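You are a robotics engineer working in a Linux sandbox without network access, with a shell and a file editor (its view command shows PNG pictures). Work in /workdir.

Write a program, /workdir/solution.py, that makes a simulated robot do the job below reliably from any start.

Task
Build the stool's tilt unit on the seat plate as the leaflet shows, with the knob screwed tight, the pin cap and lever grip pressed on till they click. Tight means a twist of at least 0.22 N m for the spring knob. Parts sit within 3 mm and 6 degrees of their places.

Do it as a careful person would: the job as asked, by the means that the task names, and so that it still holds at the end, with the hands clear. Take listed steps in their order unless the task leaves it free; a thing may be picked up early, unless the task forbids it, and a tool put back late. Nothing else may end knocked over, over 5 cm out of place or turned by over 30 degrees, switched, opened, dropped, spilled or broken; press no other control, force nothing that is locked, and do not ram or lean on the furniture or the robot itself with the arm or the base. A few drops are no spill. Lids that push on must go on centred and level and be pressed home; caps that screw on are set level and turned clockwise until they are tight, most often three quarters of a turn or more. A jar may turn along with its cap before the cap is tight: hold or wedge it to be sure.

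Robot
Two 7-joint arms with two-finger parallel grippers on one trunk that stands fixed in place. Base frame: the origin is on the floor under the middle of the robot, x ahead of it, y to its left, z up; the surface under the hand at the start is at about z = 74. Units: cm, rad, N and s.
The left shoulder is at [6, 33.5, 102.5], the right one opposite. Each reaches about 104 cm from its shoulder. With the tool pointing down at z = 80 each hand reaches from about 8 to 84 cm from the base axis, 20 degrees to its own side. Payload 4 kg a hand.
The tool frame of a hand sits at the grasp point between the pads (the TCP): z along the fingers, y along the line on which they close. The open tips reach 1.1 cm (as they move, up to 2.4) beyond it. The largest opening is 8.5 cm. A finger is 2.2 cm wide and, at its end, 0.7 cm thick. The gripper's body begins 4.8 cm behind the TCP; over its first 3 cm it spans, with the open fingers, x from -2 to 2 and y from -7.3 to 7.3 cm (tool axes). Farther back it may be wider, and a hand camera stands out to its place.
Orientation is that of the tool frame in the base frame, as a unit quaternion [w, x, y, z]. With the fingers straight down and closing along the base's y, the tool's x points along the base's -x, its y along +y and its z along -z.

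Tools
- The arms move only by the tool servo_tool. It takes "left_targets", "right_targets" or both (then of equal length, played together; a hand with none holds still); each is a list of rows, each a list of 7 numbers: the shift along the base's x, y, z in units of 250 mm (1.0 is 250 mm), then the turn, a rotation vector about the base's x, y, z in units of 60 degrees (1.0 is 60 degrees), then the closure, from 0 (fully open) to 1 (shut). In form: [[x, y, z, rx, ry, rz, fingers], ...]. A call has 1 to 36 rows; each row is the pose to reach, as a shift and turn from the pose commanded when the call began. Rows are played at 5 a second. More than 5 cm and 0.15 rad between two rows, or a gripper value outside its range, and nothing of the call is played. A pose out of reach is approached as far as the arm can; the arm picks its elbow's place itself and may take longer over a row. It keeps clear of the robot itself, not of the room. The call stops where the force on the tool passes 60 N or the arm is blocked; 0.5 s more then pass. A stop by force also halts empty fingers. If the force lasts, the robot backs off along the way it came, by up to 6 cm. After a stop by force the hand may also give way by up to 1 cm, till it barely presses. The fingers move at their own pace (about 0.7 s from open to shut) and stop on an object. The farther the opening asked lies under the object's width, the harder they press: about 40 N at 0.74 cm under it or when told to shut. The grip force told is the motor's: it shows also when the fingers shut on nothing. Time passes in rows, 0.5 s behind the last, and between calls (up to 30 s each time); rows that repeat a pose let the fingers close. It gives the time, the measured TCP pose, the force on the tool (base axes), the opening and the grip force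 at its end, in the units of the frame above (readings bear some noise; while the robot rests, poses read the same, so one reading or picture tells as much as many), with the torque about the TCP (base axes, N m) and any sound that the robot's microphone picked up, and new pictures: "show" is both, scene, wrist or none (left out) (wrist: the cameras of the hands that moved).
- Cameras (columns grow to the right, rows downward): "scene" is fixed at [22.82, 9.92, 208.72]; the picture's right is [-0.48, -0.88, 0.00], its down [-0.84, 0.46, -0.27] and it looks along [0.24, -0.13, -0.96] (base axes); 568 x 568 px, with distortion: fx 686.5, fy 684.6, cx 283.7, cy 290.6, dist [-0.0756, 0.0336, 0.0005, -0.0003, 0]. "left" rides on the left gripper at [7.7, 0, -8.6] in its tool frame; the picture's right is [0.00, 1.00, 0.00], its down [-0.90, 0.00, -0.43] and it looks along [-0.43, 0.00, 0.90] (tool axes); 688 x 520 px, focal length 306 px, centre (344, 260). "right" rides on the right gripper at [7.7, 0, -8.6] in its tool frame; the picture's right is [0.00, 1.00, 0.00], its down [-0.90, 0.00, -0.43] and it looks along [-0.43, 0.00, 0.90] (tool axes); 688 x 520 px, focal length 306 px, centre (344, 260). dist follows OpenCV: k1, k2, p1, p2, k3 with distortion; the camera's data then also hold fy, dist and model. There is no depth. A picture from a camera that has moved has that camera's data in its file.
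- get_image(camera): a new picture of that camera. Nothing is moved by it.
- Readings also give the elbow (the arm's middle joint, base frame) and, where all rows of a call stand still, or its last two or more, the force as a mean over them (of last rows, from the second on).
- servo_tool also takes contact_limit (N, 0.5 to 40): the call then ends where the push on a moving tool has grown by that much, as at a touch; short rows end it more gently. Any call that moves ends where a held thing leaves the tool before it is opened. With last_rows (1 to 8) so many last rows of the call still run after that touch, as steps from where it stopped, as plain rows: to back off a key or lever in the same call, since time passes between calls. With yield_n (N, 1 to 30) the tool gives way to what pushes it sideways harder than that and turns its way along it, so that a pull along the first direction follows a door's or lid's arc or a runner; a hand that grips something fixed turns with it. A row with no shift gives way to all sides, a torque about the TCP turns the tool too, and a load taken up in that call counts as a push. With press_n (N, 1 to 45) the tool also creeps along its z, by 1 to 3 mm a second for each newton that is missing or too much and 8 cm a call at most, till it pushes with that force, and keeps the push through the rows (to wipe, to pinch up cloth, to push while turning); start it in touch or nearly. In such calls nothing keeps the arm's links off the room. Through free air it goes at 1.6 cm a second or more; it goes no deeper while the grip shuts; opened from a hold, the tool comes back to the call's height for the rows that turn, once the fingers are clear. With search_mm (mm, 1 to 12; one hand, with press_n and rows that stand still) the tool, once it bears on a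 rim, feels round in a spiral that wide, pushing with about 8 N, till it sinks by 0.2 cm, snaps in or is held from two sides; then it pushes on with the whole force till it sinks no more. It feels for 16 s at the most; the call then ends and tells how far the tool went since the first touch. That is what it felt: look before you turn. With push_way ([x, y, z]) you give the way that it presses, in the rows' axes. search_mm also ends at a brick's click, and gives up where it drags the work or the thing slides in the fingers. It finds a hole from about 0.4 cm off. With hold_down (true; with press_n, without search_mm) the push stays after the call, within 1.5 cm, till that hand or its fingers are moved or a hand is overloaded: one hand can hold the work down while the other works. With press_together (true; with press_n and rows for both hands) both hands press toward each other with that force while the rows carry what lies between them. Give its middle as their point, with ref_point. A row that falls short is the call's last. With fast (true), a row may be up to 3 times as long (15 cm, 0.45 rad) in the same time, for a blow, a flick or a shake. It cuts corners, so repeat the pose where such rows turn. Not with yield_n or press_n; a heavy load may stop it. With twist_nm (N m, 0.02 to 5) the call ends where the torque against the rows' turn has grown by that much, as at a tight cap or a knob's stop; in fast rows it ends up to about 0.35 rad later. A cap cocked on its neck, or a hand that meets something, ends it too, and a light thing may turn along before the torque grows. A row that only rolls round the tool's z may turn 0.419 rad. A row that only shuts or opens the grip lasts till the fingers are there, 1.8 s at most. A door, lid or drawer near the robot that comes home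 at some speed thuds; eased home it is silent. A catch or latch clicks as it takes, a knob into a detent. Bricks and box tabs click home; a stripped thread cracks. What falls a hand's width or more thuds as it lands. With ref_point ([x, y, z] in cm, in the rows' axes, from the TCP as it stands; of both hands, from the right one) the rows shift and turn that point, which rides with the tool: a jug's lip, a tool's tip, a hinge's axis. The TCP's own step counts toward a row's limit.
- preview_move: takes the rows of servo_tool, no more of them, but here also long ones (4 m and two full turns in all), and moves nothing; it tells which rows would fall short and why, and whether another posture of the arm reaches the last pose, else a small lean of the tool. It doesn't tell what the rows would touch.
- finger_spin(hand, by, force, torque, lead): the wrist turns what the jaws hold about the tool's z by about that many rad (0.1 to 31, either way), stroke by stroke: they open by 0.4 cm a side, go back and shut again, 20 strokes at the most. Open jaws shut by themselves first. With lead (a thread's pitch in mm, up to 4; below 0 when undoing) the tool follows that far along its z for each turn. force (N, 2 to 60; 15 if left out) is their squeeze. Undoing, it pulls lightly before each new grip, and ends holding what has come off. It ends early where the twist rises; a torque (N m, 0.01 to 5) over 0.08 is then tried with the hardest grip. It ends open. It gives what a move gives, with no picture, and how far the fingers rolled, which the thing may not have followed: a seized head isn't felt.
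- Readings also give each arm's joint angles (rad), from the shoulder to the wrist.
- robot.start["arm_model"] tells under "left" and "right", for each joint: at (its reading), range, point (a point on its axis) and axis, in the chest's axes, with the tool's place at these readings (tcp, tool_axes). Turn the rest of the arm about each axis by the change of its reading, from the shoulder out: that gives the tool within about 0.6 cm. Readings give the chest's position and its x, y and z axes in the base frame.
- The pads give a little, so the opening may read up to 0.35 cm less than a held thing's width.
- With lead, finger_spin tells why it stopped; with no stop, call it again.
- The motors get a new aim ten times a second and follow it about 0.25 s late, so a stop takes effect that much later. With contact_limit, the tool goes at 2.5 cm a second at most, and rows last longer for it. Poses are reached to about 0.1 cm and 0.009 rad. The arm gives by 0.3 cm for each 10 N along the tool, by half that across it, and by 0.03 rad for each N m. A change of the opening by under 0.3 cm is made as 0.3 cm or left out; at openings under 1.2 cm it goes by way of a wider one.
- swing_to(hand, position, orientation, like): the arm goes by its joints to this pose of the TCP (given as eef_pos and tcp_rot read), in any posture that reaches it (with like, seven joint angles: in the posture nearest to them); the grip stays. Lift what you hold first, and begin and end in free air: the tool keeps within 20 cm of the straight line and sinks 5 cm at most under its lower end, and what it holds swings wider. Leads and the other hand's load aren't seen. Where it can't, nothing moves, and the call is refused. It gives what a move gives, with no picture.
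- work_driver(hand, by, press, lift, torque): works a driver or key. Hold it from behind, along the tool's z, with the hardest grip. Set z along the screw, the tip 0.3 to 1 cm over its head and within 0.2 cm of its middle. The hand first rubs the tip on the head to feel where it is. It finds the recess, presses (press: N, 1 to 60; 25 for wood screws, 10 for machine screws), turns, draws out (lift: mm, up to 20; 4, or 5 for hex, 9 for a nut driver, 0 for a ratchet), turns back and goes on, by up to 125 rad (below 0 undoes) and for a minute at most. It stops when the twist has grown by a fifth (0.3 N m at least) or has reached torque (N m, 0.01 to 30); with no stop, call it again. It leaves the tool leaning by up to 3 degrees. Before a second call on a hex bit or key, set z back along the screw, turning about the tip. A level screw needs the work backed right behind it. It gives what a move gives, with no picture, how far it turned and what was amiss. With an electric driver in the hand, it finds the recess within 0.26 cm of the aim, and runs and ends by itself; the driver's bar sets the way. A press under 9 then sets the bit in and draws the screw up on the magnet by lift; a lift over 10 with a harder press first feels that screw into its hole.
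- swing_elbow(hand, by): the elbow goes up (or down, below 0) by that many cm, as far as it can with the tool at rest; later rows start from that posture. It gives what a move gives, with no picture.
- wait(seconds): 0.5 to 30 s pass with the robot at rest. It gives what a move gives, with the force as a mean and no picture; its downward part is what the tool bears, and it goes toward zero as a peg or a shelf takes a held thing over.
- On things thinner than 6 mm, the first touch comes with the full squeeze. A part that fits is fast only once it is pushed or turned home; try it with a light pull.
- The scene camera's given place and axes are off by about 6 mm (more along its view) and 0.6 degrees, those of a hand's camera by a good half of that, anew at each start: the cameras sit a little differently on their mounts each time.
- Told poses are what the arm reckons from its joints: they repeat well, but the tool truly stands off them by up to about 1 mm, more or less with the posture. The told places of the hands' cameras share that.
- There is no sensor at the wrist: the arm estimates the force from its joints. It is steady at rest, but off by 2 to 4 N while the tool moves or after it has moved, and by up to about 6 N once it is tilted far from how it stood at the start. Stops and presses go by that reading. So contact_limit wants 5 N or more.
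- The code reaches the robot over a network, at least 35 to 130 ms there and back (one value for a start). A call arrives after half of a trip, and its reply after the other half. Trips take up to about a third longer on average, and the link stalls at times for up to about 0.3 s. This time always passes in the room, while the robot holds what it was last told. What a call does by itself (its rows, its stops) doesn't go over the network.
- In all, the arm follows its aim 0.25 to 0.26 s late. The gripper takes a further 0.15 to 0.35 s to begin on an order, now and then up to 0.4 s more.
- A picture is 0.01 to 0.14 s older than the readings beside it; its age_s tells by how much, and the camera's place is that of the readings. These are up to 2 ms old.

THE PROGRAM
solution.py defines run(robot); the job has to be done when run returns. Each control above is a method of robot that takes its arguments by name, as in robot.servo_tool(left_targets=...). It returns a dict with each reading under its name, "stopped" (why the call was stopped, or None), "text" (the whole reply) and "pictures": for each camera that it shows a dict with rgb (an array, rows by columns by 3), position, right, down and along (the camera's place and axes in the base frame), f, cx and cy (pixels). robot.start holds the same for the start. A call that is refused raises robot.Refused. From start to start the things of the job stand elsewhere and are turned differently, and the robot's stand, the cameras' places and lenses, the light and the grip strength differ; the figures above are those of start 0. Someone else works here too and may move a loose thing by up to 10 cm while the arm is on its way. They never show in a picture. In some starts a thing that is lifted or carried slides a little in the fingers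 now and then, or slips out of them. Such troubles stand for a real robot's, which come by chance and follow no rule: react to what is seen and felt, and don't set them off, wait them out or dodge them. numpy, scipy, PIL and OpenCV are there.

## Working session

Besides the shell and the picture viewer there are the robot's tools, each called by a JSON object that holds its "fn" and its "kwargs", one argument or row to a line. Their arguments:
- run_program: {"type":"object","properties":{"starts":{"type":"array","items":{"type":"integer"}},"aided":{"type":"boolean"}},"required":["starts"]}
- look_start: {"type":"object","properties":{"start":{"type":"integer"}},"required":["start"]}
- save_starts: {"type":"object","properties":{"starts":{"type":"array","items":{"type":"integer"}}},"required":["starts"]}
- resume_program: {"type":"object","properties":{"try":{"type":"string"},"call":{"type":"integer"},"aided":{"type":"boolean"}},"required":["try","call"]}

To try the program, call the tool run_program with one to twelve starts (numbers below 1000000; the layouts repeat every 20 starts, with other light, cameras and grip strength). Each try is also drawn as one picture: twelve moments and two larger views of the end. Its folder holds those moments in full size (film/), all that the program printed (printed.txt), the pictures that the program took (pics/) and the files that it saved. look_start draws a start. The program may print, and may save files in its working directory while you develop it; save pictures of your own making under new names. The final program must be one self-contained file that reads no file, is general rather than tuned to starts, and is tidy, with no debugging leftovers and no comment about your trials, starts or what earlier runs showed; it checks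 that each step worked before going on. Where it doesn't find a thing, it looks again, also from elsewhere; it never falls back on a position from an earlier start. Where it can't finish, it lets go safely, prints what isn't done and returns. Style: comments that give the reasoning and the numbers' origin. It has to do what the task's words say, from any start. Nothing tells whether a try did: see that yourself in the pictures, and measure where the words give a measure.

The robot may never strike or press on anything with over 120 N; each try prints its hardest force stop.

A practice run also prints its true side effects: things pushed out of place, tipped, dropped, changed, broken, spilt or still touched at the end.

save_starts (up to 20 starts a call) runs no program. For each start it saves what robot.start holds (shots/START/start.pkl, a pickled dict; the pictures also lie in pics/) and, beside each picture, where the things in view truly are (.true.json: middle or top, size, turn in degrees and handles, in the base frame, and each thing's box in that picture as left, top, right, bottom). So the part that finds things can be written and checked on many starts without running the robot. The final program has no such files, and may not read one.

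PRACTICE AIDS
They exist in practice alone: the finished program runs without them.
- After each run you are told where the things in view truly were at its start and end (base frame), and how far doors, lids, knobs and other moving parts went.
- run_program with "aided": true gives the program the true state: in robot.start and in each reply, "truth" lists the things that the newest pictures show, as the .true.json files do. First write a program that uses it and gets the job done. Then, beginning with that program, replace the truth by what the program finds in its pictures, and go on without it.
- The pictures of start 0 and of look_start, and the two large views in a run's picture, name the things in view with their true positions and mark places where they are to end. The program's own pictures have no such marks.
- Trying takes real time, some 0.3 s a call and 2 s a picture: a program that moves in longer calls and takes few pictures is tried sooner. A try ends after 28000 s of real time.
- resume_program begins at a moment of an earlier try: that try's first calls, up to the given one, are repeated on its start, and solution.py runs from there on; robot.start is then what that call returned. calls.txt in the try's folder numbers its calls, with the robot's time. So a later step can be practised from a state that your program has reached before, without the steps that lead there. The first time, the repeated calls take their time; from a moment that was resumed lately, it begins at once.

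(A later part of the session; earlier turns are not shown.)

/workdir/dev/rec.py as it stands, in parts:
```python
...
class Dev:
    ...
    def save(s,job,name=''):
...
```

{"fn": "run_program", "kwargs": {
  "starts": [420,442,465,486,509,531,553,574,596,607,624,635]
}}

```text
start 420: the program ran to its end; ended at 1313 s after 491 calls; force stops 0; side effects: none; picture: runs/035_start420/film.png
truly, at the start (base frame, cm): rubber stop middle [53.5, 20.5, 75.4], turned 138.0 degrees; rubber stop middle [50.4, 16.1, 75.4], turned -109.0 degrees; rubber stop middle [53.9, 7.4, 75.4], turned 81.0 degrees; rocker housing middle [63.7, 24.9, 76.4], turned -90.0 degrees; pivot pin middle [79.1, 21.3, 76.8], turned 0.0 degrees; lift sleeve middle [51.9, -10.2, 76.9], turned -55.0 degrees; spring seat middle [49.9, -29.6, 75.6], turned -66.0 degrees; coil spring middle [66.8, -22.9, 76.9], turned 150.0 degrees; spring disc middle [81.7, -16.1, 76.0], turned -90.0 degrees; lever rod middle [54.2, -20.1, 76.8], turned -180.0 degrees; pin cap middle [59.6, -25.3, 76.8], turned 0.0 degrees; spring knob middle [81.3, -28.3, 76.2], turned -4.0 degrees; lever grip middle [59.6, -16.0, 76.8], turned 0.0 degrees; seat plate middle [68.2, -0.1, 80.3], turned -90.0 degrees; orange t-shirt middle [70.3, -49.9, 76.4], its own corners (two of the hem, then the upper outer ends) [[51.5, -50.3, 74.2], [67.8, -47.2, 74.1], [60.3, -41.3, 74.1], [69.7, -61.8, 76.5]], the middle of its top edge [69.7, -45.8, 78.8], 21% lying open; tilt kit board middle [79.2, -0.1, 75.4], turned -90.0 degrees
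truly, at the end (base frame, cm): rocker housing middle [68.0, 0.0, 77.8], turned -89.0 degrees; pivot pin middle [68.5, -0.1, 77.8], turned 1.0 degrees; lift sleeve middle [72.4, 0.0, 78.9], turned -137.0 degrees; spring seat middle [62.0, -0.1, 80.0], turned -118.0 degrees; coil spring middle [62.0, -0.1, 82.1], turned 173.0 degrees; lever rod middle [75.4, -5.4, 77.7], turned 174.0 degrees; pin cap middle [68.5, -3.9, 77.8], turned 1.0 degrees; spring knob middle [62.0, -0.1, 85.7], turned 177.0 degrees; lever grip middle [75.6, -12.5, 77.5], turned 8.0 degrees; orange t-shirt middle [70.3, -49.9, 76.4], its own corners (two of the hem, then the upper outer ends) [[51.5, -50.3, 74.2], [67.8, -47.2, 74.1], [60.3, -41.3, 74.1], [69.7, -61.8, 76.5]], the middle of its top edge [69.7, -45.8, 78.8], 21% lying open
Trying the right stop again, because the stop slipped out of the fingers.
Trying the pivot pin again, because the pin slipped out of the fingers.

start 442: the program ran to its end; ended at 1043 s after 385 calls; force stops 0; side effects: none; picture: runs/035_start442/film.png
truly, at the start (base frame, cm): rubber stop middle [50.8, -5.1, 75.4], turned -104.0 degrees; rubber stop middle [50.1, 20.6, 75.4], turned 124.0 degrees; rubber stop middle [57.0, 19.8, 75.4], turned -138.0 degrees; rocker housing middle [62.5, 30.4, 76.4], turned 93.0 degrees; pivot pin middle [79.1, 21.3, 76.8], turned 0.0 degrees; lift sleeve middle [66.7, -13.6, 76.9], turned -90.0 degrees; spring seat middle [66.7, -20.6, 75.6], turned -90.0 degrees; coil spring middle [75.9, -28.7, 76.9], turned 55.0 degrees; spring disc middle [81.7, -16.1, 76.0], turned -90.0 degrees; lever rod middle [54.2, -20.1, 76.8], turned -180.0 degrees; pin cap middle [59.6, -25.3, 76.8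], turned 0.0 degrees; spring knob middle [74.5, -22.1, 76.2], turned -126.0 degrees; lever grip middle [59.6, -16.0, 76.8], turned 0.0 degrees; orange t-shirt middle [70.3, -49.9, 76.4], its own corners (two of the hem, then the upper outer ends) [[51.5, -50.3, 74.2], [67.8, -47.2, 74.1], [60.3, -41.3, 74.1], [69.7, -61.8, 76.5]], the middle of its top edge [69.7, -45.8, 78.8], 21% lying open; seat plate middle [68.2, -0.1, 80.3], turned -90.0 degrees
truly, at the end (base frame, cm): rocker housing middle [67.9, -0.3, 77.8], turned -91.0 degrees; pivot pin middle [68.4, -0.3, 77.8], turned 179.0 degrees; lift sleeve middle [72.3, -0.3, 78.9], turned 47.0 degrees; spring seat middle [62.0, -0.2, 80.0], turned -122.0 degrees; coil spring middle [62.0, -0.1, 82.1], turned 143.0 degrees; lever rod middle [75.2, -5.8, 77.7], turned 173.0 degrees; pin cap middle [68.3, -4.2, 77.8], turned -1.0 degrees; spring knob middle [61.9, -0.2, 85.7], turned -68.0 degrees; lever grip middle [75.2, -12.9, 77.5], turned 6.0 degrees; orange t-shirt middle [70.3, -49.9, 76.4], its own corners (two of the hem, then the upper outer ends) [[51.5, -50.3, 74.2], [67.8, -47.2, 74.1], [60.3, -41.3, 74.1], [69.7, -61.8, 76.5]], the middle of its top edge [69.7, -45.8, 78.8], 21% lying open

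start 465: the program ran to its end; ended at 1296 s after 501 calls; force stops 0; side effects: none; picture: runs/035_start465/film.png
truly, at the start (base frame, cm): rubber stop middle [46.8, 26.3, 75.4], turned -144.0 degrees; rubber stop middle [70.6, 19.2, 75.4], turned -79.0 degrees; rubber stop middle [48.8, 11.7, 75.4], turned 152.0 degrees; rocker housing middle [60.2, 28.4, 76.4], turned -90.0 degrees; pivot pin middle [75.6, 24.8, 76.8], turned 0.0 degrees; lift sleeve middle [49.9, -5.3, 76.9], turned 126.0 degrees; spring seat middle [69.4, -20.2, 75.6], turned 159.0 degrees; coil spring middle [73.5, -26.9, 76.9], turned 2.0 degrees; spring disc middle [78.2, -12.6, 76.0], turned -90.0 degrees; lever rod middle [50.7, -16.6, 76.8], turned -180.0 degrees; pin cap middle [56.1, -21.8, 76.8], turned 0.0 degrees; spring knob middle [83.8, -22.1, 76.2], turned -49.0 degrees; lever grip middle [56.1, -12.5, 76.8], turned 0.0 degrees; seat plate middle [64.7, 3.4, 80.3], turned -90.0 degrees; orange t-shirt middle [66.8, -46.4, 76.4], its own corners (two of the hem, then the upper outer ends) [[48.0, -46.7, 74.2], [64.3, -43.7, 74.1], [56.7, -37.8, 74.1], [66.2, -58.3, 76.5]], the middle of its top edge [66.2, -42.3, 78.8], 21% lying open; tilt kit board middle [75.7, 3.4, 75.4], turned -90.0 degrees
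truly, at the end (base frame, cm): rocker housing middle [64.4, 3.4, 77.8], turned -90.0 degrees; pivot pin middle [64.9, 3.4, 77.8], turned 0.0 degrees; lift sleeve middle [68.7, 3.3, 78.9], turned -119.0 degrees; spring seat middle [58.4, 3.5, 80.0], turned 85.0 degrees; coil spring middle [58.4, 3.5, 82.1], turned 169.0 degrees; lever rod middle [71.8, -2.0, 77.7], turned 174.0 degrees; pin cap middle [64.9, -0.5, 77.8], turned 0.0 degrees; spring knob middle [58.4, 3.4, 85.7], turned 78.0 degrees; lever grip middle [71.9, -9.1, 77.5], turned 8.0 degrees; orange t-shirt middle [66.8, -46.4, 76.4], its own corners (two of the hem, then the upper outer ends) [[48.0, -46.7, 74.2], [64.3, -43.7, 74.1], [56.7, -37.8, 74.1], [66.2, -58.3, 76.5]], the middle of its top edge [66.2, -42.3, 78.8], 21% lying open
Trying the right stop again, because the stop does not go in.

start 486: the program ran to its end; ended at 1315 s after 483 calls; force stops 0; side effects: none; picture: runs/035_start486/film.png
truly, at the start (base frame, cm): rubber stop middle [53.9, 12.6, 75.4], turned -134.0 degrees; rubber stop middle [50.2, -1.4, 75.4], turned 133.0 degrees; rubber stop middle [55.1, 3.0, 75.4], turned -157.0 degrees; rocker housing middle [61.3, 21.1, 76.4], turned 107.0 degrees; pivot pin middle [79.1, 14.2, 76.8], turned 0.0 degrees; lift sleeve middle [66.7, -20.7, 76.9], turned -90.0 degrees; spring seat middle [66.7, -27.7, 75.6], turned -90.0 degrees; coil spring middle [73.8, -29.9, 76.9], turned 66.0 degrees; spring disc middle [81.7, -23.2, 76.0], turned -90.0 degrees; lever rod middle [54.2, -27.2, 76.8], turned -180.0 degrees; pin cap middle [59.6, -32.4, 76.8], turned 0.0 degrees; spring knob middle [83.9, -32.0, 76.2], turned 86.0 degrees; lever grip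 middle [59.6, -23.1, 76.8], turned 0.0 degrees; seat plate middle [68.2, -7.2, 80.3], turned -90.0 degrees
truly, at the end (base frame, cm): rubber stop middle [75.7, -6.2, 75.8], turned 7.0 degrees; rubber stop middle [75.6, -9.1, 75.8], turned 104.0 degrees; rocker housing middle [68.6, -7.5, 77.8], turned -92.0 degrees; pivot pin middle [69.0, -7.5, 77.8], turned 178.0 degrees; lift sleeve middle [72.9, -7.6, 78.9], turned 95.0 degrees; spring seat middle [62.6, -7.2, 80.0], turned 92.0 degrees; coil spring middle [62.6, -7.2, 82.1], turned -114.0 degrees; lever rod middle [75.7, -13.1, 77.7], turned 171.0 degrees; pin cap middle [68.9, -11.4, 77.8], turned 178.0 degrees; spring knob middle [62.6, -7.3, 85.7], turned -164.0 degrees; lever grip middle [75.5, -20.2, 77.5], turned 5.0 degrees; orange t-shirt middle [70.3, -57.0, 76.4], its own corners (two of the hem, then the upper outer ends) [[51.5, -57.3, 74.2], [67.8, -54.3, 74.1], [60.3, -48.4, 74.1], [69.7, -68.9, 76.5]], the middle of its top edge [69.7, -52.9, 78.8], 21% lying open
Trying the right stop again, because the stop slipped out of the fingers.
Trying the housing again, because the housing slipped out of the fingers.

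start 509: the program ran to its end; ended at 1083 s after 398 calls; force stops 0; side effects: none; picture: runs/035_start509/film.png
truly, at the start (base frame, cm): rubber stop middle [69.4, 15.0, 75.4], turned 77.0 degrees; rubber stop middle [79.7, 25.4, 75.4], turned -164.0 degrees; rubber stop middle [49.6, 15.5, 75.4], turned -145.0 degrees; rocker housing middle [57.9, 21.6, 76.4], turned -137.0 degrees; pivot pin middle [75.6, 17.7, 76.8], turned 0.0 degrees; lift sleeve middle [79.1, -31.5, 76.9], turned -166.0 degrees; spring seat middle [63.2, -24.2, 75.6], turned -90.0 degrees; coil spring middle [53.3, -38.1, 75.5], turned 176.0 degrees; spring disc middle [78.2, -19.7, 76.0], turned -90.0 degrees; lever rod middle [50.7, -23.7, 76.8], turned -180.0 degrees; pin cap middle [56.1, -28.9, 76.8], turned 0.0 degrees; spring knob middle [71.8, -28.0, 76.2], turned -15.0 degrees; lever grip middle [56.1, -19.6, 76.8], turned 0.0 degrees; seat plate middle [64.7, -3.7, 80.3], turned -90.0 degrees
truly, at the end (base frame, cm): rubber stop middle [71.6, -2.6, 75.8], turned 74.0 degrees; rocker housing middle [64.5, -4.0, 77.8], turned -91.0 degrees; pivot pin middle [64.9, -4.0, 77.8], turned -1.0 degrees; lift sleeve middle [68.8, -4.1, 78.9], turned -53.0 degrees; spring seat middle [58.5, -3.8, 80.0], turned -140.0 degrees; lever rod middle [71.7, -9.5, 77.7], turned 172.0 degrees; spring knob middle [58.4, -3.8, 85.7], turned -69.0 degrees; lever grip middle [71.6, -16.6, 77.5], turned 6.0 degrees; orange t-shirt middle [66.8, -53.4, 76.4], its own corners (two of the hem, then the upper outer ends) [[48.0, -53.7, 74.2], [64.3, -50.7, 74.1], [56.7, -44.9, 74.1], [66.2, -65.3, 76.5]], the middle of its top edge [66.2, -49.4, 78.8], 21% lying open

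start 531: the program ran to its end; ended at 1287 s after 457 calls; force stops 0; side effects: none; picture: runs/035_start531/film.png
truly, at the start (base frame, cm): rubber stop middle [51.1, -7.9, 75.4], turned 83.0 degrees; rubber stop middle [51.3, 10.5, 75.4], turned 89.0 degrees; rubber stop middle [87.5, 25.6, 75.4], turned -27.0 degrees; rocker housing middle [63.7, 24.9, 76.4], turned -90.0 degrees; pivot pin middle [79.1, 21.3, 76.8], turned 0.0 degrees; lift sleeve middle [66.7, -13.6, 76.9], turned -90.0 degrees; spring seat middle [72.2, -20.2, 75.6], turned 25.0 degrees; coil spring middle [66.7, -27.6, 76.9], turned -90.0 degrees; spring disc middle [81.7, -16.1, 76.0], turned -90.0 degrees; lever rod middle [54.2, -20.1, 76.8], turned -180.0 degrees; pin cap middle [59.6, -25.3, 76.8], turned 0.0 degrees; spring knob middle [79.6, -31.9, 76.0], turned -77.0 degrees; lever grip middle [59.6, -16.0, 76.8], turned 0.0 degrees; orange t-shirt middle [70.3, -49.9, 76.4], its own corners (two of the hem, then the upper outer ends) [[51.5, -50.3, 74.2], [67.8, -47.2, 74.1], [60.3, -41.3, 74.1], [69.7, -61.8, 76.5]], the middle of its top edge [69.7, -45.8, 78.8], 21% lying open; seat plate middle [68.2, -0.1, 80.3], turned -90.0 degrees
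truly, at the end (base frame, cm): rocker housing middle [68.3, -0.1, 77.8], turned -90.0 degrees; pivot pin middle [68.7, -0.2, 77.8], turned 0.0 degrees; lift sleeve middle [72.6, -0.2, 78.9], turned 52.0 degrees; spring seat middle [62.3, -0.1, 80.0], turned 68.0 degrees; coil spring middle [62.3, -0.2, 82.1], turned 135.0 degrees; lever rod middle [75.6, -5.5, 77.7], turned 173.0 degrees; pin cap middle [68.7, -4.1, 77.8], turned 0.0 degrees; spring knob middle [62.2, -0.2, 85.7], turned -116.0 degrees; lever grip middle [75.6, -12.6, 77.5], turned 6.0 degrees; orange t-shirt middle [70.3, -49.9, 76.4], its own corners (two of the hem, then the upper outer ends) [[51.5, -50.3, 74.2], [67.8, -47.2, 74.1], [60.3, -41.3, 74.1], [69.7, -61.8, 76.5]], the middle of its top edge [69.7, -45.8, 78.8], 21% lying open
Trying the housing again, because the housing slipped out of the fingers.

start 553: the program ran to its end; ended at 1244 s after 439 calls; force stops 0; side effects: none; picture: runs/035_start553/film.png
truly, at the start (base frame, cm): rubber stop middle [46.2, 22.1, 75.4], turned -140.0 degrees; rubber stop middle [51.1, -5.7, 75.4], turned -19.0 degrees; rubber stop middle [44.9, 6.4, 74.9], turned 77.0 degrees; rocker housing middle [56.5, 31.0, 76.4], turned 114.0 degrees; pivot pin middle [75.6, 24.8, 76.8], turned 0.0 degrees; lift sleeve middle [46.5, 13.6, 76.9], turned 86.0 degrees; spring seat middle [68.2, -20.5, 75.6], turned -127.0 degrees; coil spring middle [63.2, -24.1, 76.9], turned -90.0 degrees; spring disc middle [78.2, -12.6, 76.0], turned -90.0 degrees; lever rod middle [50.7, -16.6, 76.8], turned -180.0 degrees; pin cap middle [56.1, -21.8, 76.8], turned 0.0 degrees; spring knob middle [79.3, -23.3, 76.2], turned -179.0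 degrees; lever grip middle [56.1, -12.5, 76.8], turned 0.0 degrees; seat plate middle [64.7, 3.4, 80.3], turned -90.0 degrees; tilt kit board middle [75.7, 3.4, 75.4], turned -90.0 degrees
truly, at the end (base frame, cm): rocker housing middle [64.5, 3.4, 77.8], turned -90.0 degrees; pivot pin middle [65.0, 3.3, 77.8], turned 0.0 degrees; lift sleeve middle [68.8, 3.3, 78.9], turned -25.0 degrees; spring seat middle [58.4, 3.4, 80.0], turned -136.0 degrees; coil spring middle [58.4, 3.4, 82.1], turned -131.0 degrees; lever rod middle [71.9, -2.0, 77.7], turned 174.0 degrees; pin cap middle [65.0, -0.5, 77.8], turned 0.0 degrees; spring knob middle [58.5, 3.4, 85.7], turned -86.0 degrees; lever grip middle [72.0, -9.1, 77.5], turned 9.0 degrees; orange t-shirt middle [66.8, -46.4, 76.4], its own corners (two of the hem, then the upper outer ends) [[48.0, -46.7, 74.2], [64.3, -43.7, 74.1], [56.7, -37.8, 74.1], [66.2, -58.3, 76.5]], the middle of its top edge [66.2, -42.3, 78.8], 21% lying open

start 574: the program ran to its end; ended at 1131 s after 409 calls; force stops 0; side effects: none; picture: runs/035_start574/film.png
truly, at the start (base frame, cm): rubber stop middle [53.0, 20.2, 75.4], turned 71.0 degrees; rubber stop middle [50.0, 7.4, 75.4], turned 70.0 degrees; rubber stop middle [74.4, 16.3, 75.4], turned -31.0 degrees; rocker housing middle [63.7, 24.9, 76.4], turned -90.0 degrees; pivot pin middle [79.1, 21.3, 76.8], turned 0.0 degrees; lift sleeve middle [61.7, -31.0, 76.9], turned 84.0 degrees; spring seat middle [68.9, -24.9, 75.6], turned 134.0 degrees; coil spring middle [49.9, -4.5, 76.9], turned 50.0 degrees; spring disc middle [81.7, -16.1, 76.0], turned -90.0 degrees; lever rod middle [54.2, -20.1, 76.8], turned -180.0 degrees; pin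 cap middle [59.6, -25.3, 76.8], turned 0.0 degrees; spring knob middle [87.1, -29.0, 76.2], turned -69.0 degrees; lever grip middle [59.6, -16.0, 76.8], turned 0.0 degrees; orange t-shirt middle [70.3, -49.9, 76.4], its own corners (two of the hem, then the upper outer ends) [[51.5, -50.3, 74.2], [67.8, -47.2, 74.1], [60.3, -41.3, 74.1], [69.7, -61.8, 76.5]], the middle of its top edge [69.7, -45.8, 78.8], 21% lying open; seat plate middle [68.2, -0.1, 80.3], turned -90.0 degrees
truly, at the end (base frame, cm): rocker housing middle [68.4, -0.2, 77.8], turned -90.0 degrees; pivot pin middle [68.9, -0.2, 77.8], turned 0.0 degrees; lift sleeve middle [72.7, -0.2, 78.9], turned 30.0 degrees; spring seat middle [62.4, -0.1, 80.0], turned 169.0 degrees; coil spring middle [62.5, -0.1, 82.1], turned -161.0 degrees; lever rod middle [75.7, -5.6, 77.7], turned 173.0 degrees; pin cap middle [68.9, -4.1, 77.8], turned 1.0 degrees; spring knob middle [62.4, -0.2, 85.7], turned 18.0 degrees; lever grip middle [75.7, -12.7, 77.5], turned 6.0 degrees; orange t-shirt middle [70.3, -49.9, 76.4], its own corners (two of the hem, then the upper outer ends) [[51.5, -50.3, 74.2], [67.8, -47.2, 74.1], [60.3, -41.3, 74.1], [69.7, -61.8, 76.5]], the middle of its top edge [69.7, -45.8, 78.8], 21% lying open

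start 596: the program ran to its end; ended at 1475 s after 527 calls; force stops 0; side effects: none; picture: runs/035_start596/film.png
truly, at the start (base frame, cm): rubber stop middle [47.4, 0.8, 75.4], turned 174.0 degrees; rubber stop middle [81.8, 28.4, 74.7], turned 119.0 degrees; rubber stop middle [50.8, -13.2, 75.4], turned -114.0 degrees; rocker housing middle [51.4, 22.5, 76.4], turned 62.0 degrees; pivot pin middle [75.6, 17.7, 76.8], turned 0.0 degrees; lift sleeve middle [69.2, -28.1, 76.9], turned -138.0 degrees; spring seat middle [47.1, -33.8, 75.6], turned 137.0 degrees; coil spring middle [70.3, -22.1, 76.9], turned 133.0 degrees; spring disc middle [78.2, -19.7, 76.0], turned -90.0 degrees; lever rod middle [50.7, -23.7, 76.8], turned -180.0 degrees; pin cap middle [56.1, -28.9, 76.8], turned 0.0 degrees; spring knob middle [83.4, -35.4, 76.0], turned 28.0 degrees; lever grip middle [56.1, -19.6, 76.8], turned 0.0 degrees; seat plate middle [64.7, -3.7, 80.3], turned -90.0 degrees; tilt kit board middle [75.7, -3.7, 75.4], turned -90.0 degrees; orange t-shirt middle [66.8, -53.4, 76.4], its own corners (two of the hem, then the upper outer ends) [[48.0, -53.8, 74.2], [64.3, -50.7, 74.1], [56.7, -44.9, 74.1], [66.2, -65.3, 76.5]], the middle of its top edge [66.2, -49.4, 78.8], 21% lying open
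truly, at the end (base frame, cm): rocker housing middle [64.4, -3.7, 77.8], turned -90.0 degrees; pivot pin middle [64.9, -3.7, 77.8], turned 0.0 degrees; lift sleeve middle [68.7, -3.7, 78.9], turned 6.0 degrees; spring seat middle [58.5, -3.7, 80.0], turned 149.0 degrees; coil spring middle [58.5, -3.7, 82.1], turned -94.0 degrees; lever rod middle [71.7, -9.1, 77.7], turned 173.0 degrees; pin cap middle [64.9, -7.6, 77.8], turned 0.0 degrees; spring knob middle [58.4, -3.7, 85.7], turned 167.0 degrees; lever grip middle [71.7, -16.2, 77.5], turned 6.0 degrees; orange t-shirt middle [66.8, -53.4, 76.4], its own corners (two of the hem, then the upper outer ends) [[48.0, -53.8, 74.2], [64.3, -50.7, 74.1], [56.7, -44.9, 74.1], [66.2, -65.3, 76.5]], the middle of its top edge [66.2, -49.4, 78.8], 21% lying open

start 607: the program ran to its end; ended at 1161 s after 426 calls; force stops 0; side effects: none; picture: runs/035_start607/film.png
truly, at the start (base frame, cm): rubber stop middle [50.8, 13.4, 75.4], turned -4.0 degrees; rubber stop middle [62.2, 15.4, 75.4], turned -90.0 degrees; rubber stop middle [68.2, 15.4, 75.4], turned -90.0 degrees; rocker housing middle [63.7, 24.9, 76.4], turned -90.0 degrees; pivot pin middle [79.1, 21.3, 76.8], turned 0.0 degrees; lift sleeve middle [50.0, 5.3, 76.9], turned 167.0 degrees; spring seat middle [62.3, -32.0, 75.3], turned -55.0 degrees; coil spring middle [49.7, -10.4, 76.9], turned 124.0 degrees; spring disc middle [81.7, -16.1, 76.0], turned -90.0 degrees; lever rod middle [54.2, -20.1, 76.8], turned -180.0 degrees; pin cap middle [59.6, -25.3, 76.8], turned 0.0 degrees; spring knob middle [84.6, -26.0, 76.2], turned -76.0 degrees; lever grip middle [59.6, -16.0, 76.8], turned 0.0 degrees; seat plate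 middle [68.2, -0.1, 80.3], turned -90.0 degrees; orange t-shirt middle [70.3, -49.9, 76.4], its own corners (two of the hem, then the upper outer ends) [[51.5, -50.3, 74.2], [67.8, -47.2, 74.1], [60.3, -41.3, 74.1], [69.7, -61.8, 76.5]], the middle of its top edge [69.7, -45.8, 78.8], 21% lying open
truly, at the end (base frame, cm): rocker housing middle [68.4, 0.0, 77.8], turned -90.0 degrees; pivot pin middle [68.8, -0.1, 77.8], turned -179.0 degrees; lift sleeve middle [72.6, -0.1, 78.9], turned -79.0 degrees; spring seat middle [62.4, 0.0, 80.0], turned 4.0 degrees; coil spring middle [62.4, 0.0, 82.1], turned -73.0 degrees; lever rod middle [75.7, -5.4, 77.7], turned 174.0 degrees; pin cap middle [68.9, -3.9, 77.8], turned 1.0 degrees; spring knob middle [62.4, -0.1, 85.7], turned 156.0 degrees; lever grip middle [75.8, -12.5, 77.5], turned 7.0 degrees; orange t-shirt middle [70.3, -49.9, 76.4], its own corners (two of the hem, then the upper outer ends) [[51.5, -50.3, 74.2], [67.8, -47.2, 74.1], [60.3, -41.3, 74.1], [69.7, -61.8, 76.5]], the middle of its top edge [69.7, -45.8, 78.8], 21% lying open

start 624: the program ran to its end; ended at 1274 s after 445 calls; force stops 0; side effects: none; picture: runs/035_start624/film.png
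truly, at the start (base frame, cm): rubber stop middle [43.2, -7.3, 74.5], turned -43.0 degrees; rubber stop middle [49.5, 16.0, 75.4], turned -38.0 degrees; rubber stop middle [77.5, 28.4, 75.0], turned -5.0 degrees; rocker housing middle [60.2, 21.3, 76.4], turned -90.0 degrees; pivot pin middle [75.6, 17.7, 76.8], turned 0.0 degrees; lift sleeve middle [80.7, -26.9, 76.9], turned -116.0 degrees; spring seat middle [70.3, -25.3, 75.6], turned 53.0 degrees; coil spring middle [83.6, -38.0, 75.5], turned -170.0 degrees; spring disc middle [78.2, -19.7, 76.0], turned -90.0 degrees; lever rod middle [50.7, -23.7, 76.8], turned -180.0 degrees; pin cap middle [56.1, -28.9, 76.8], turned 0.0 degrees; spring knob middle [75.2, -32.2, 76.2], turned -36.0 degrees; lever grip middle [56.1, -19.6, 76.8], turned 0.0 degrees; seat plate middle [64.7, -3.7, 80.3], turned -90.0 degrees; tilt kit board middle [75.7, -3.7, 75.4], turned -90.0 degrees; orange t-shirt middle [66.8, -53.4, 76.4], its own corners (two of the hem, then the upper outer ends) [[48.0, -53.8, 74.2], [64.3, -50.7, 74.1], [56.7, -44.9, 74.1], [66.2, -65.3, 76.5]], the middle of its top edge [66.2, -49.4, 78.8], 21% lying open
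truly, at the end (base frame, cm): rubber stop middle [72.1, -2.6, 75.8], turned 130.0 degrees; rocker housing middle [65.0, -3.9, 77.8], turned -91.0 degrees; pivot pin middle [65.4, -3.9, 77.8], turned -1.0 degrees; lift sleeve middle [69.3, -4.0, 78.9], turned -37.0 degrees; spring seat middle [59.1, -3.8, 80.0], turned -136.0 degrees; coil spring middle [59.0, -3.7, 82.1], turned -60.0 degrees; lever rod middle [72.1, -9.5, 77.7], turned 172.0 degrees; spring knob middle [59.0, -3.7, 85.7], turned -42.0 degrees; lever grip middle [72.0, -16.6, 77.5], turned 6.0 degrees; orange t-shirt middle [66.8, -53.4, 76.4], its own corners (two of the hem, then the upper outer ends) [[48.0, -53.8, 74.2], [64.3, -50.7, 74.1], [56.7, -44.9, 74.1], [66.2, -65.3, 76.5]], the middle of its top edge [66.2, -49.4, 78.8], 21% lying open
Trying the stop on the stud again, because the stop slipped out of the fingers.

start 635: the program ran to its end; ended at 1513 s after 588 calls; force stops 0; side effects: none; picture: runs/035_start635/film.png
truly, at the start (base frame, cm): rubber stop middle [50.6, 17.1, 75.4], turned -136.0 degrees; rubber stop middle [72.0, 38.6, 75.0], turned -137.0 degrees; rubber stop middle [50.0, 30.2, 75.4], turned -11.0 degrees; rocker housing middle [63.7, 31.9, 76.4], turned -90.0 degrees; pivot pin middle [79.1, 28.3, 76.8], turned 0.0 degrees; lift sleeve middle [51.5, -2.5, 76.9], turned 147.0 degrees; spring seat middle [64.8, -20.9, 75.6], turned -14.0 degrees; coil spring middle [80.7, -19.2, 76.9], turned -115.0 degrees; spring disc middle [81.7, -9.1, 76.0], turned -90.0 degrees; lever rod middle [54.2, -13.1, 76.8], turned -180.0 degrees; pin cap middle [59.6, -18.3, 76.8], turned 0.0 degrees; spring knob middle [89.4, -23.0, 76.2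], turned 128.0 degrees; lever grip middle [59.6, -9.0, 76.8], turned 0.0 degrees; seat plate middle [68.2, 6.9, 80.3], turned -90.0 degrees; tilt kit board middle [79.2, 6.9, 75.4], turned -90.0 degrees; orange t-shirt middle [70.3, -42.8, 76.4], its own corners (two of the hem, then the upper outer ends) [[51.5, -43.2, 74.2], [67.8, -40.1, 74.1], [60.3, -34.2, 74.1], [69.7, -54.7, 76.5]], the middle of its top edge [69.7, -38.8, 78.8], 21% lying open
truly, at the end (base frame, cm): rocker housing middle [67.9, 6.9, 77.8], turned -89.0 degrees; pivot pin middle [68.3, 6.9, 77.8], turned 1.0 degrees; lift sleeve middle [72.2, 6.9, 78.9], turned -114.0 degrees; spring seat middle [61.8, 6.9, 80.0], turned 131.0 degrees; coil spring middle [61.8, 6.8, 82.1], turned -60.0 degrees; lever rod middle [75.2, 1.5, 77.7], turned 8.0 degrees; pin cap middle [68.4, 3.0, 77.8], turned 1.0 degrees; spring knob middle [61.9, 6.8, 85.7], turned -27.0 degrees; lever grip middle [75.4, -5.6, 77.5], turned 5.0 degrees; orange t-shirt middle [70.3, -42.8, 76.4], its own corners (two of the hem, then the upper outer ends) [[51.5, -43.2, 74.2], [67.8, -40.1, 74.1], [60.3, -34.2, 74.1], [69.7, -54.7, 76.5]], the middle of its top edge [69.7, -38.8, 78.8], 21% lying open
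Trying the stop on the stud again, because the stop does not go in.
Trying the right stop again, because the stop does not go in.
```

```bash
cd /workdir && cmp solution.py dev/solution_v2.py && echo same && wc -l solution.py && ls runs/035_start509 runs/035_start624 && ls runs/035_start509/pics | tail -5 && ls runs/035_start624/pics | tail -5 && for d in runs/035_*; do echo "== $d"; cat $d/printed.txt; done
```

```text
same
1763 solution.py
runs/035_start509:
calls.txt
film
film.png
pics
printed.txt
solution.py

runs/035_start624:
calls.txt
film
film.png
pics
printed.txt
solution.py
422_right.png
425_right.json
425_right.png
443_right.json
443_right.png
468_right.png
472_right.json
472_right.png
491_right.json
491_right.png
== runs/035_start420
Trying the right stop again, because the stop slipped out of the fingers.
Trying the pivot pin again, because the pin slipped out of the fingers.
== runs/035_start442
== runs/035_start465
Trying the right stop again, because the stop does not go in.
== runs/035_start486
Trying the right stop again, because the stop slipped out of the fingers.
Trying the housing again, because the housing slipped out of the fingers.
== runs/035_start509
== runs/035_start531
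Trying the housing again, because the housing slipped out of the fingers.
== runs/035_start553
== runs/035_start574
== runs/035_start596
== runs/035_start607
== runs/035_start624
Trying the stop on the stud again, because the stop slipped out of the fingers.
== runs/035_start635
Trying the stop on the stud again, because the stop does not go in.
Trying the right stop again, because the stop does not go in.
```

View /workdir/runs/035_start509/film.png

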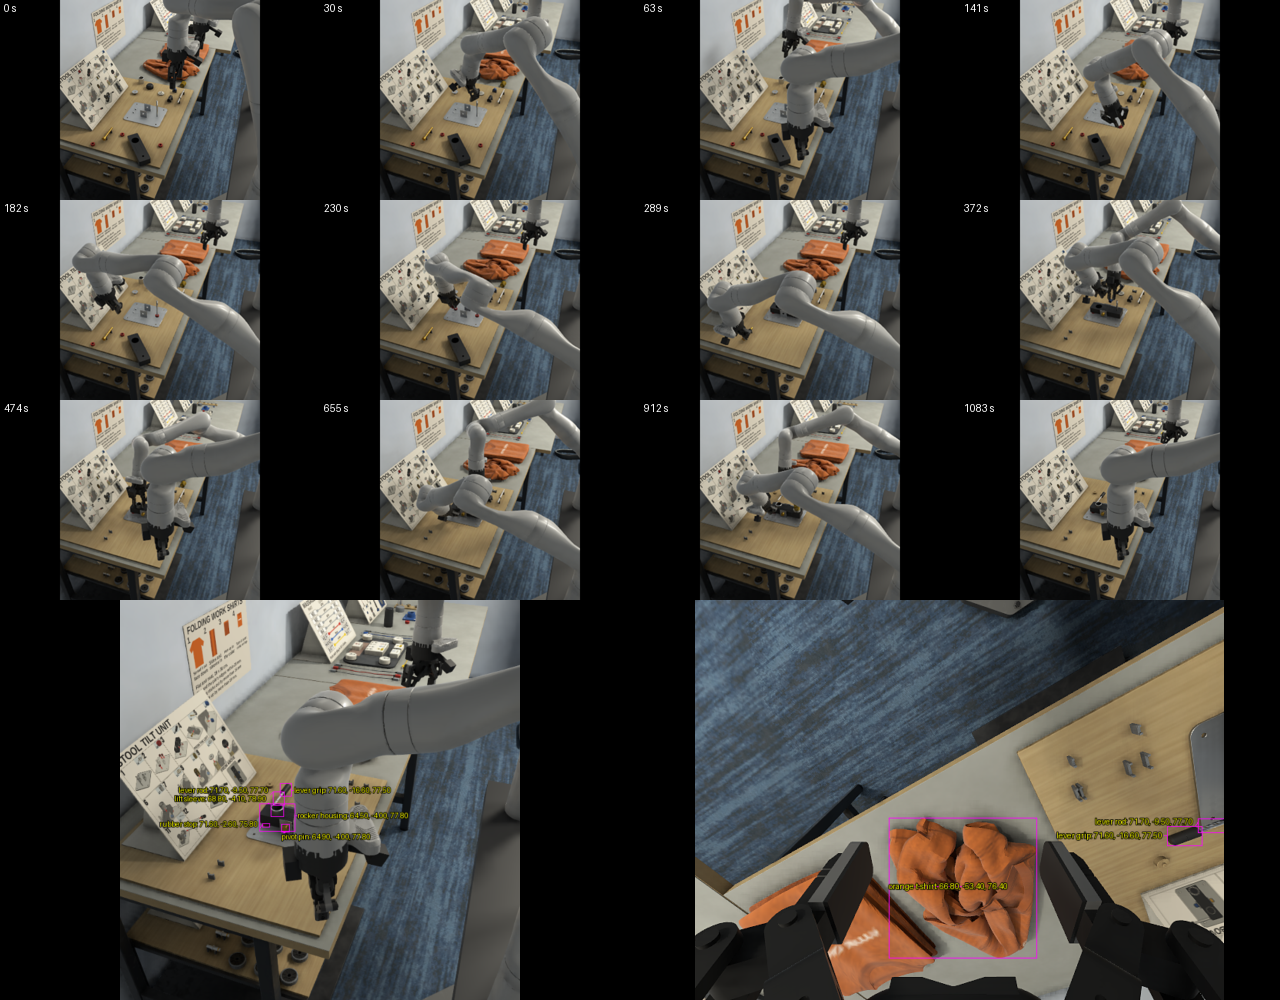

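View /workdir/runs/035_start624/film.png

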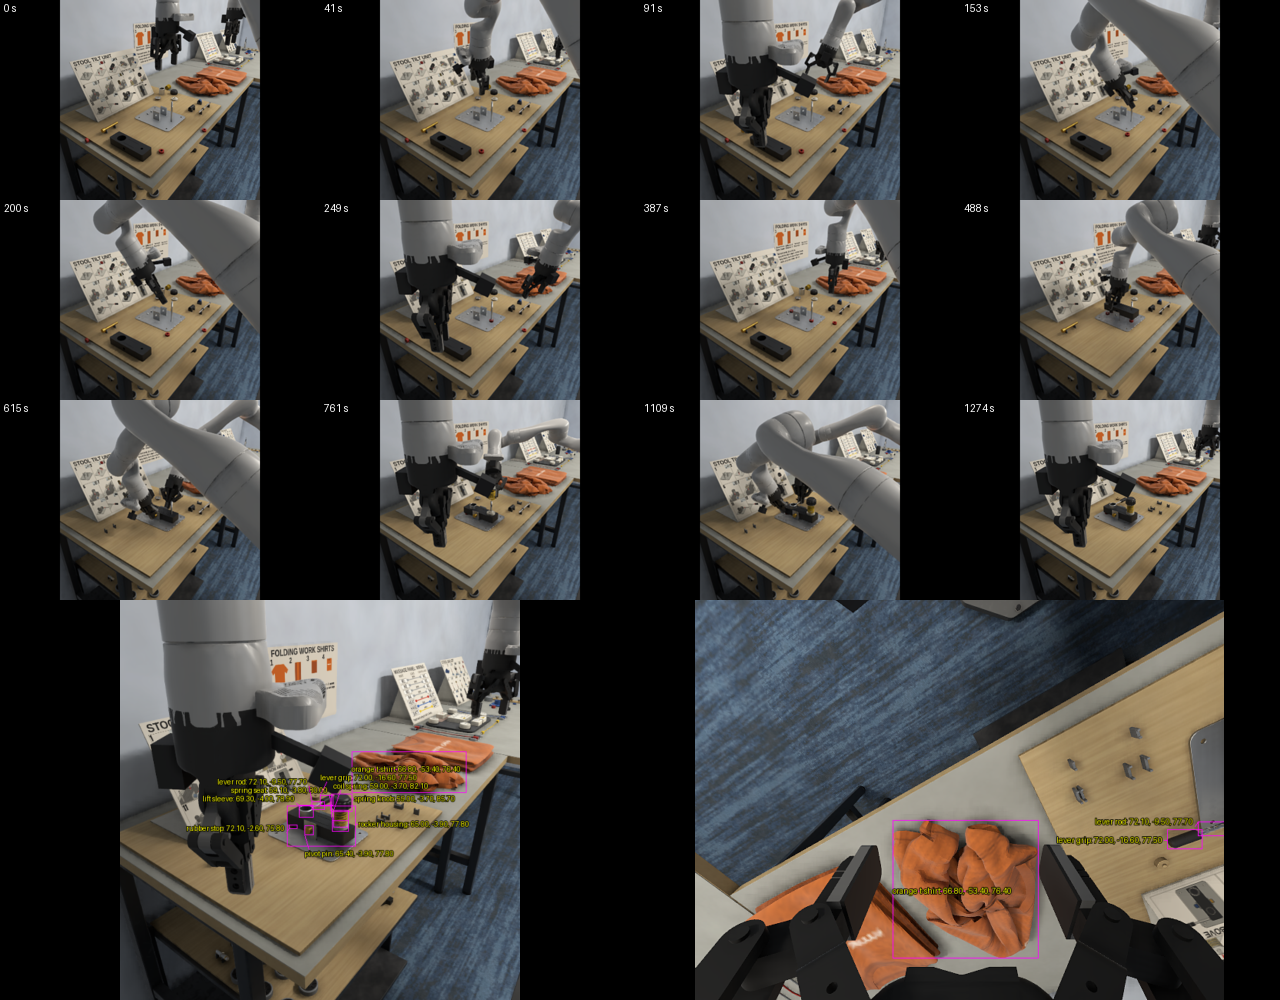

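```bash
cd /workdir && ls runs/035_start509/pics/*.png | tail -14; ls runs/035_start624/pics/*.png | tail -14; ls runs/035_start509/film; python - <<'E'
from PIL import Image, ImageDraw
import glob
rows=[]
for s in (509,624):
    fs=sorted(glob.glob(f'runs/035_start{s}/pics/*.png'))[-16:]
    W,H=344,260
    im=Image.new('RGB',(W*4,H*4))
    for i,f in enumerate(fs):
        t=Image.open(f).convert('RGB').resize((W,H))
        ImageDraw.Draw(t).text((3,3),f.split('/')[-1],fill=(255,255,0))
        im.paste(t,((i%4)*W,(i//4)*H))
    im.save(f'/tmp/last_{s}.png')
E
```

```text
runs/035_start509/pics/360_right.png
runs/035_start509/pics/367_right.png
runs/035_start509/pics/379_right.png
runs/035_start509/pics/381_right.png
runs/035_start509/pics/384_right.png
runs/035_start509/pics/387_right.png
runs/035_start509/pics/393_right.png
runs/035_start509/pics/397_right.png
runs/035_start509/pics/406_right.png
runs/035_start509/pics/417_right.png
runs/035_start509/pics/419_right.png
runs/035_start509/pics/422_right.png
runs/035_start509/pics/425_right.png
runs/035_start509/pics/443_right.png
runs/035_start624/pics/407_right.png
runs/035_start624/pics/414_right.png
runs/035_start624/pics/425_right.png
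runs/035_start624/pics/427_right.png
runs/035_start624/pics/431_right.png
runs/035_start624/pics/434_right.png
runs/035_start624/pics/440_right.png
runs/035_start624/pics/444_right.png
runs/035_start624/pics/453_right.png
runs/035_start624/pics/463_right.png
runs/035_start624/pics/465_right.png
runs/035_start624/pics/468_right.png
runs/035_start624/pics/472_right.png
runs/035_start624/pics/491_right.png
00_0s.png
01_30s.png
02_63s.png
03_141s.png
04_182s.png
05_230s.png
06_289s.png
07_372s.png
08_474s.png
09_655s.png
10_912s.png
11_1083s.png
```

View /tmp/last_509.png

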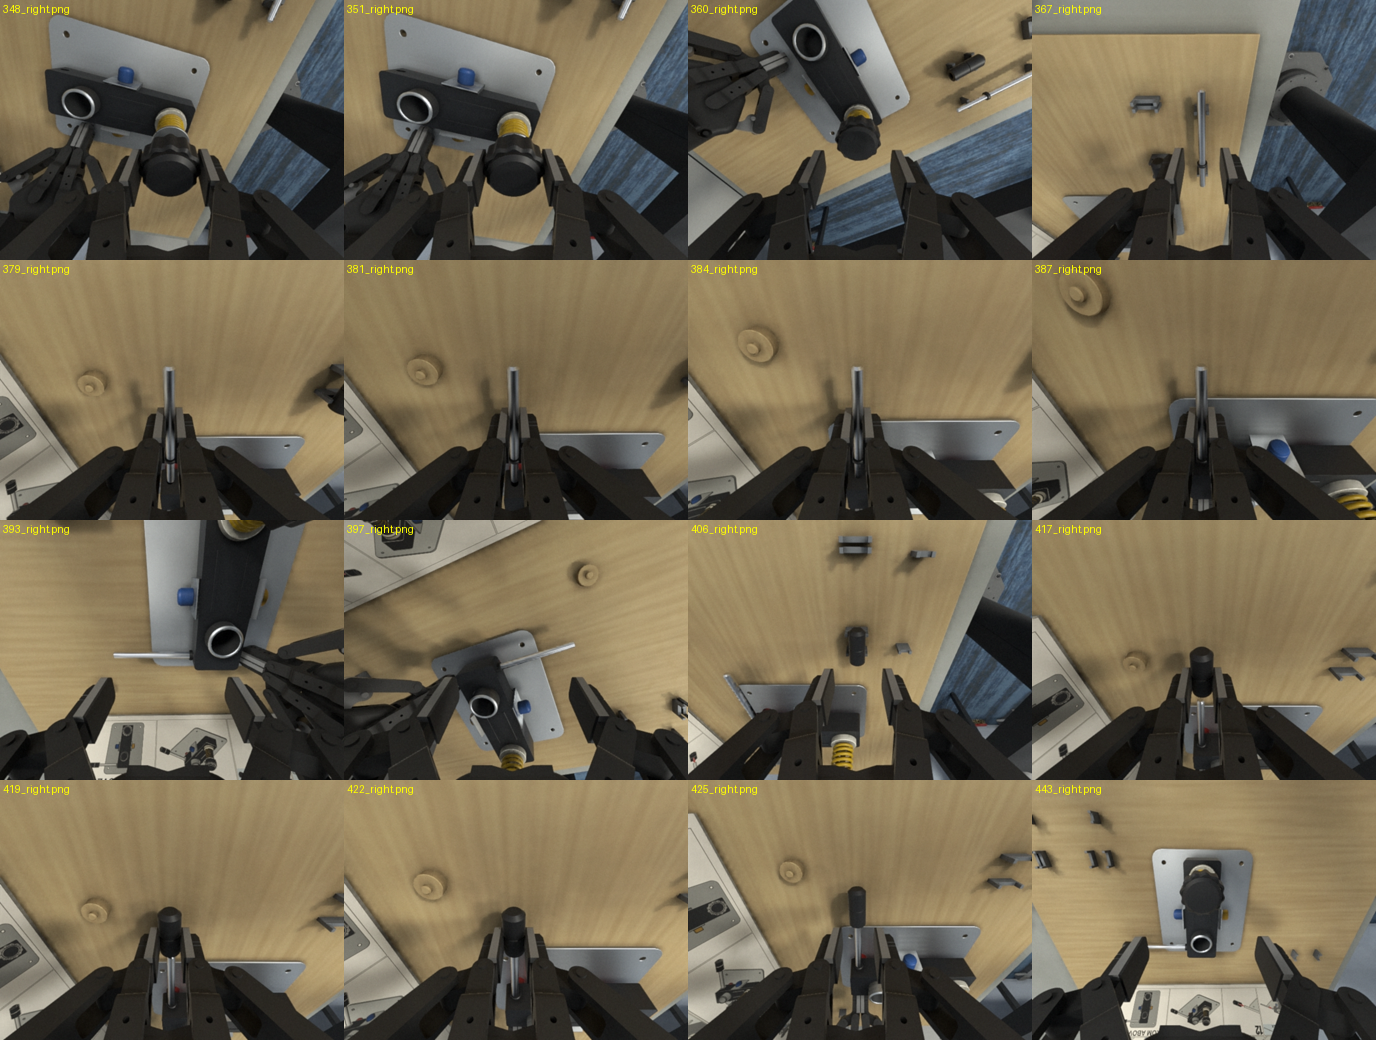

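View /tmp/last_624.png

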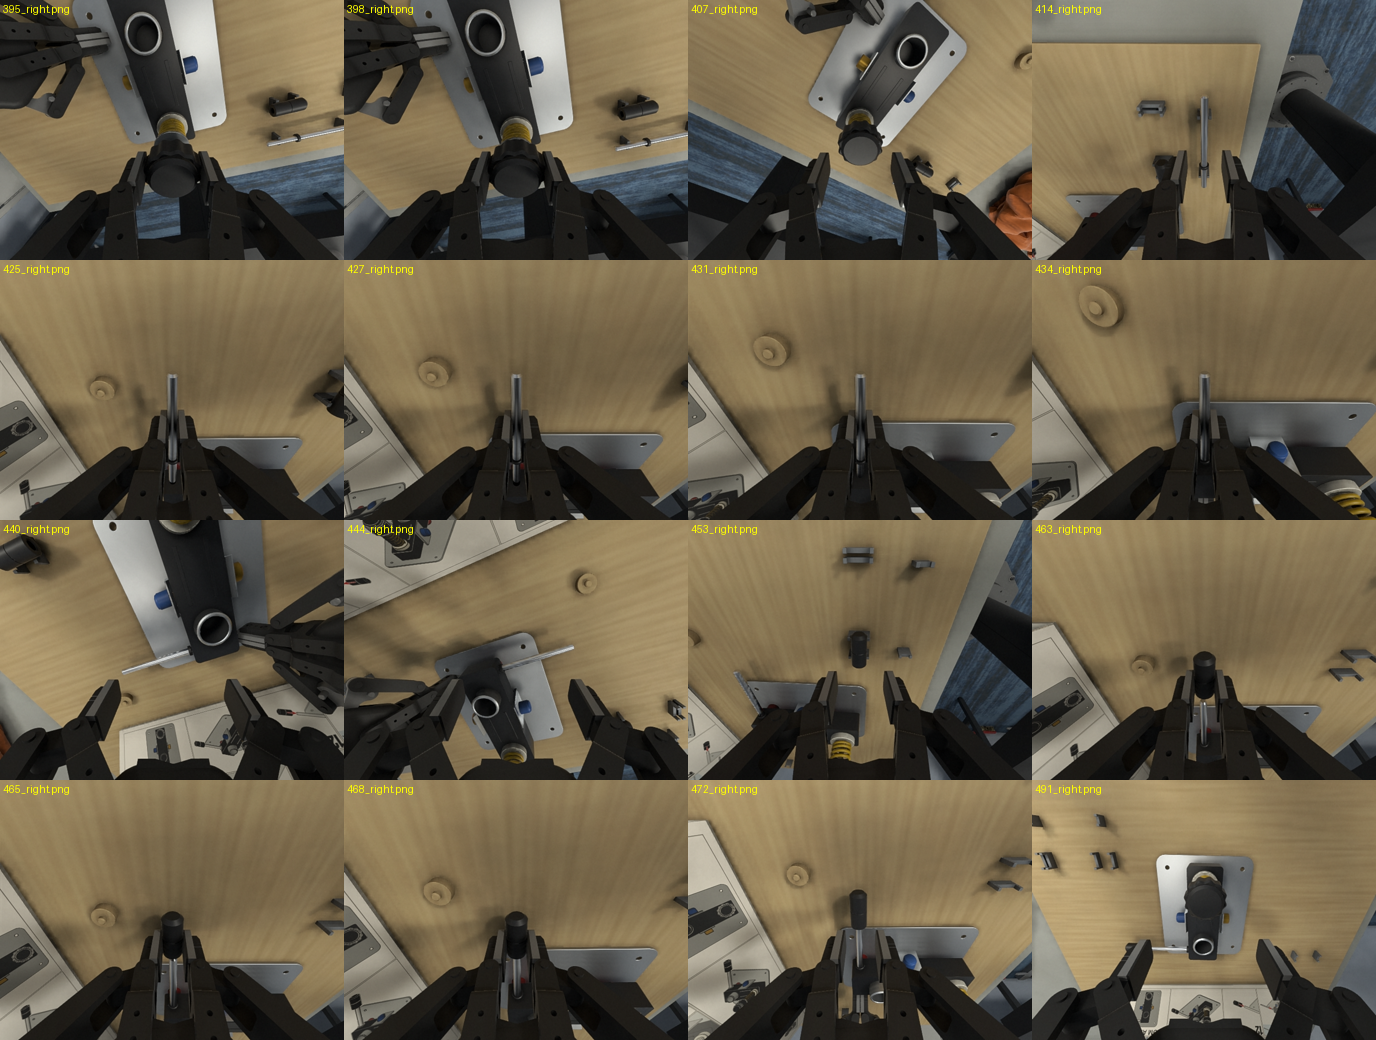

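```bash
cd /workdir && python -m py_compile solution.py && grep -nEi "truth|open\(|imwrite|\.save\(|pickle|np\.load|debug|TODO|start [0-9]|earlier run|trial|/workdir" solution.py; grep -n "^import\|^from" solution.py; grep -n "print(" solution.py; for d in runs/035_*; do cmp -s solution.py $d/solution.py && echo -n "same "; echo "$d clicks: $(grep -ci click $d/calls.txt)"; done; tail -5 runs/035_start509/calls.txt | cut -c1-250; grep -n "click\|tight" solution.py | head -40
```

```text
7:import itertools
8:import re
10:import cv2
11:import numpy as np
12:from scipy.spatial import ConvexHull, cKDTree
13:from scipy.spatial.transform import Rotation
1725:                print(f"Trying the {STEPS[k]} again, because {trouble}.")
1757:        print(f"Stopped, because {trouble}. Not done: {', '.join(STEPS[len(job.plate.riders):])}.")
1763:        print(f"The hands could not be parked, because {trouble}.")
same runs/035_start420 clicks: 0
same runs/035_start442 clicks: 0
same runs/035_start465 clicks: 0
same runs/035_start486 clicks: 0
same runs/035_start509 clicks: 0
same runs/035_start531 clicks: 0
same runs/035_start553 clicks: 0
same runs/035_start574 clicks: 0
same runs/035_start596 clicks: 0
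same runs/035_start607 clicks: 0
same runs/035_start624 clicks: 0
same runs/035_start635 clicks: 0
394 1076.0 s swing_to
395 1077.2 s servo_tool
396 1077.3 s get_image
397 1078.8 s servo_tool
398 1083.3 s swing_to
427:        self.snapped |= bool(re.search("heard:.*(snap|click)", reply.get("text", "")))
918:NARROW, WIDE = 0.8, 2.2  # how much wider than a part the fingers open, in a tight spot and in the open
1613:    def click(self, part, place):
1629:            raise Trouble(f"the {part.kind} did not click")
1649:            raise Trouble("the knob did not come tight")
1679:            self.click(part, place)
```

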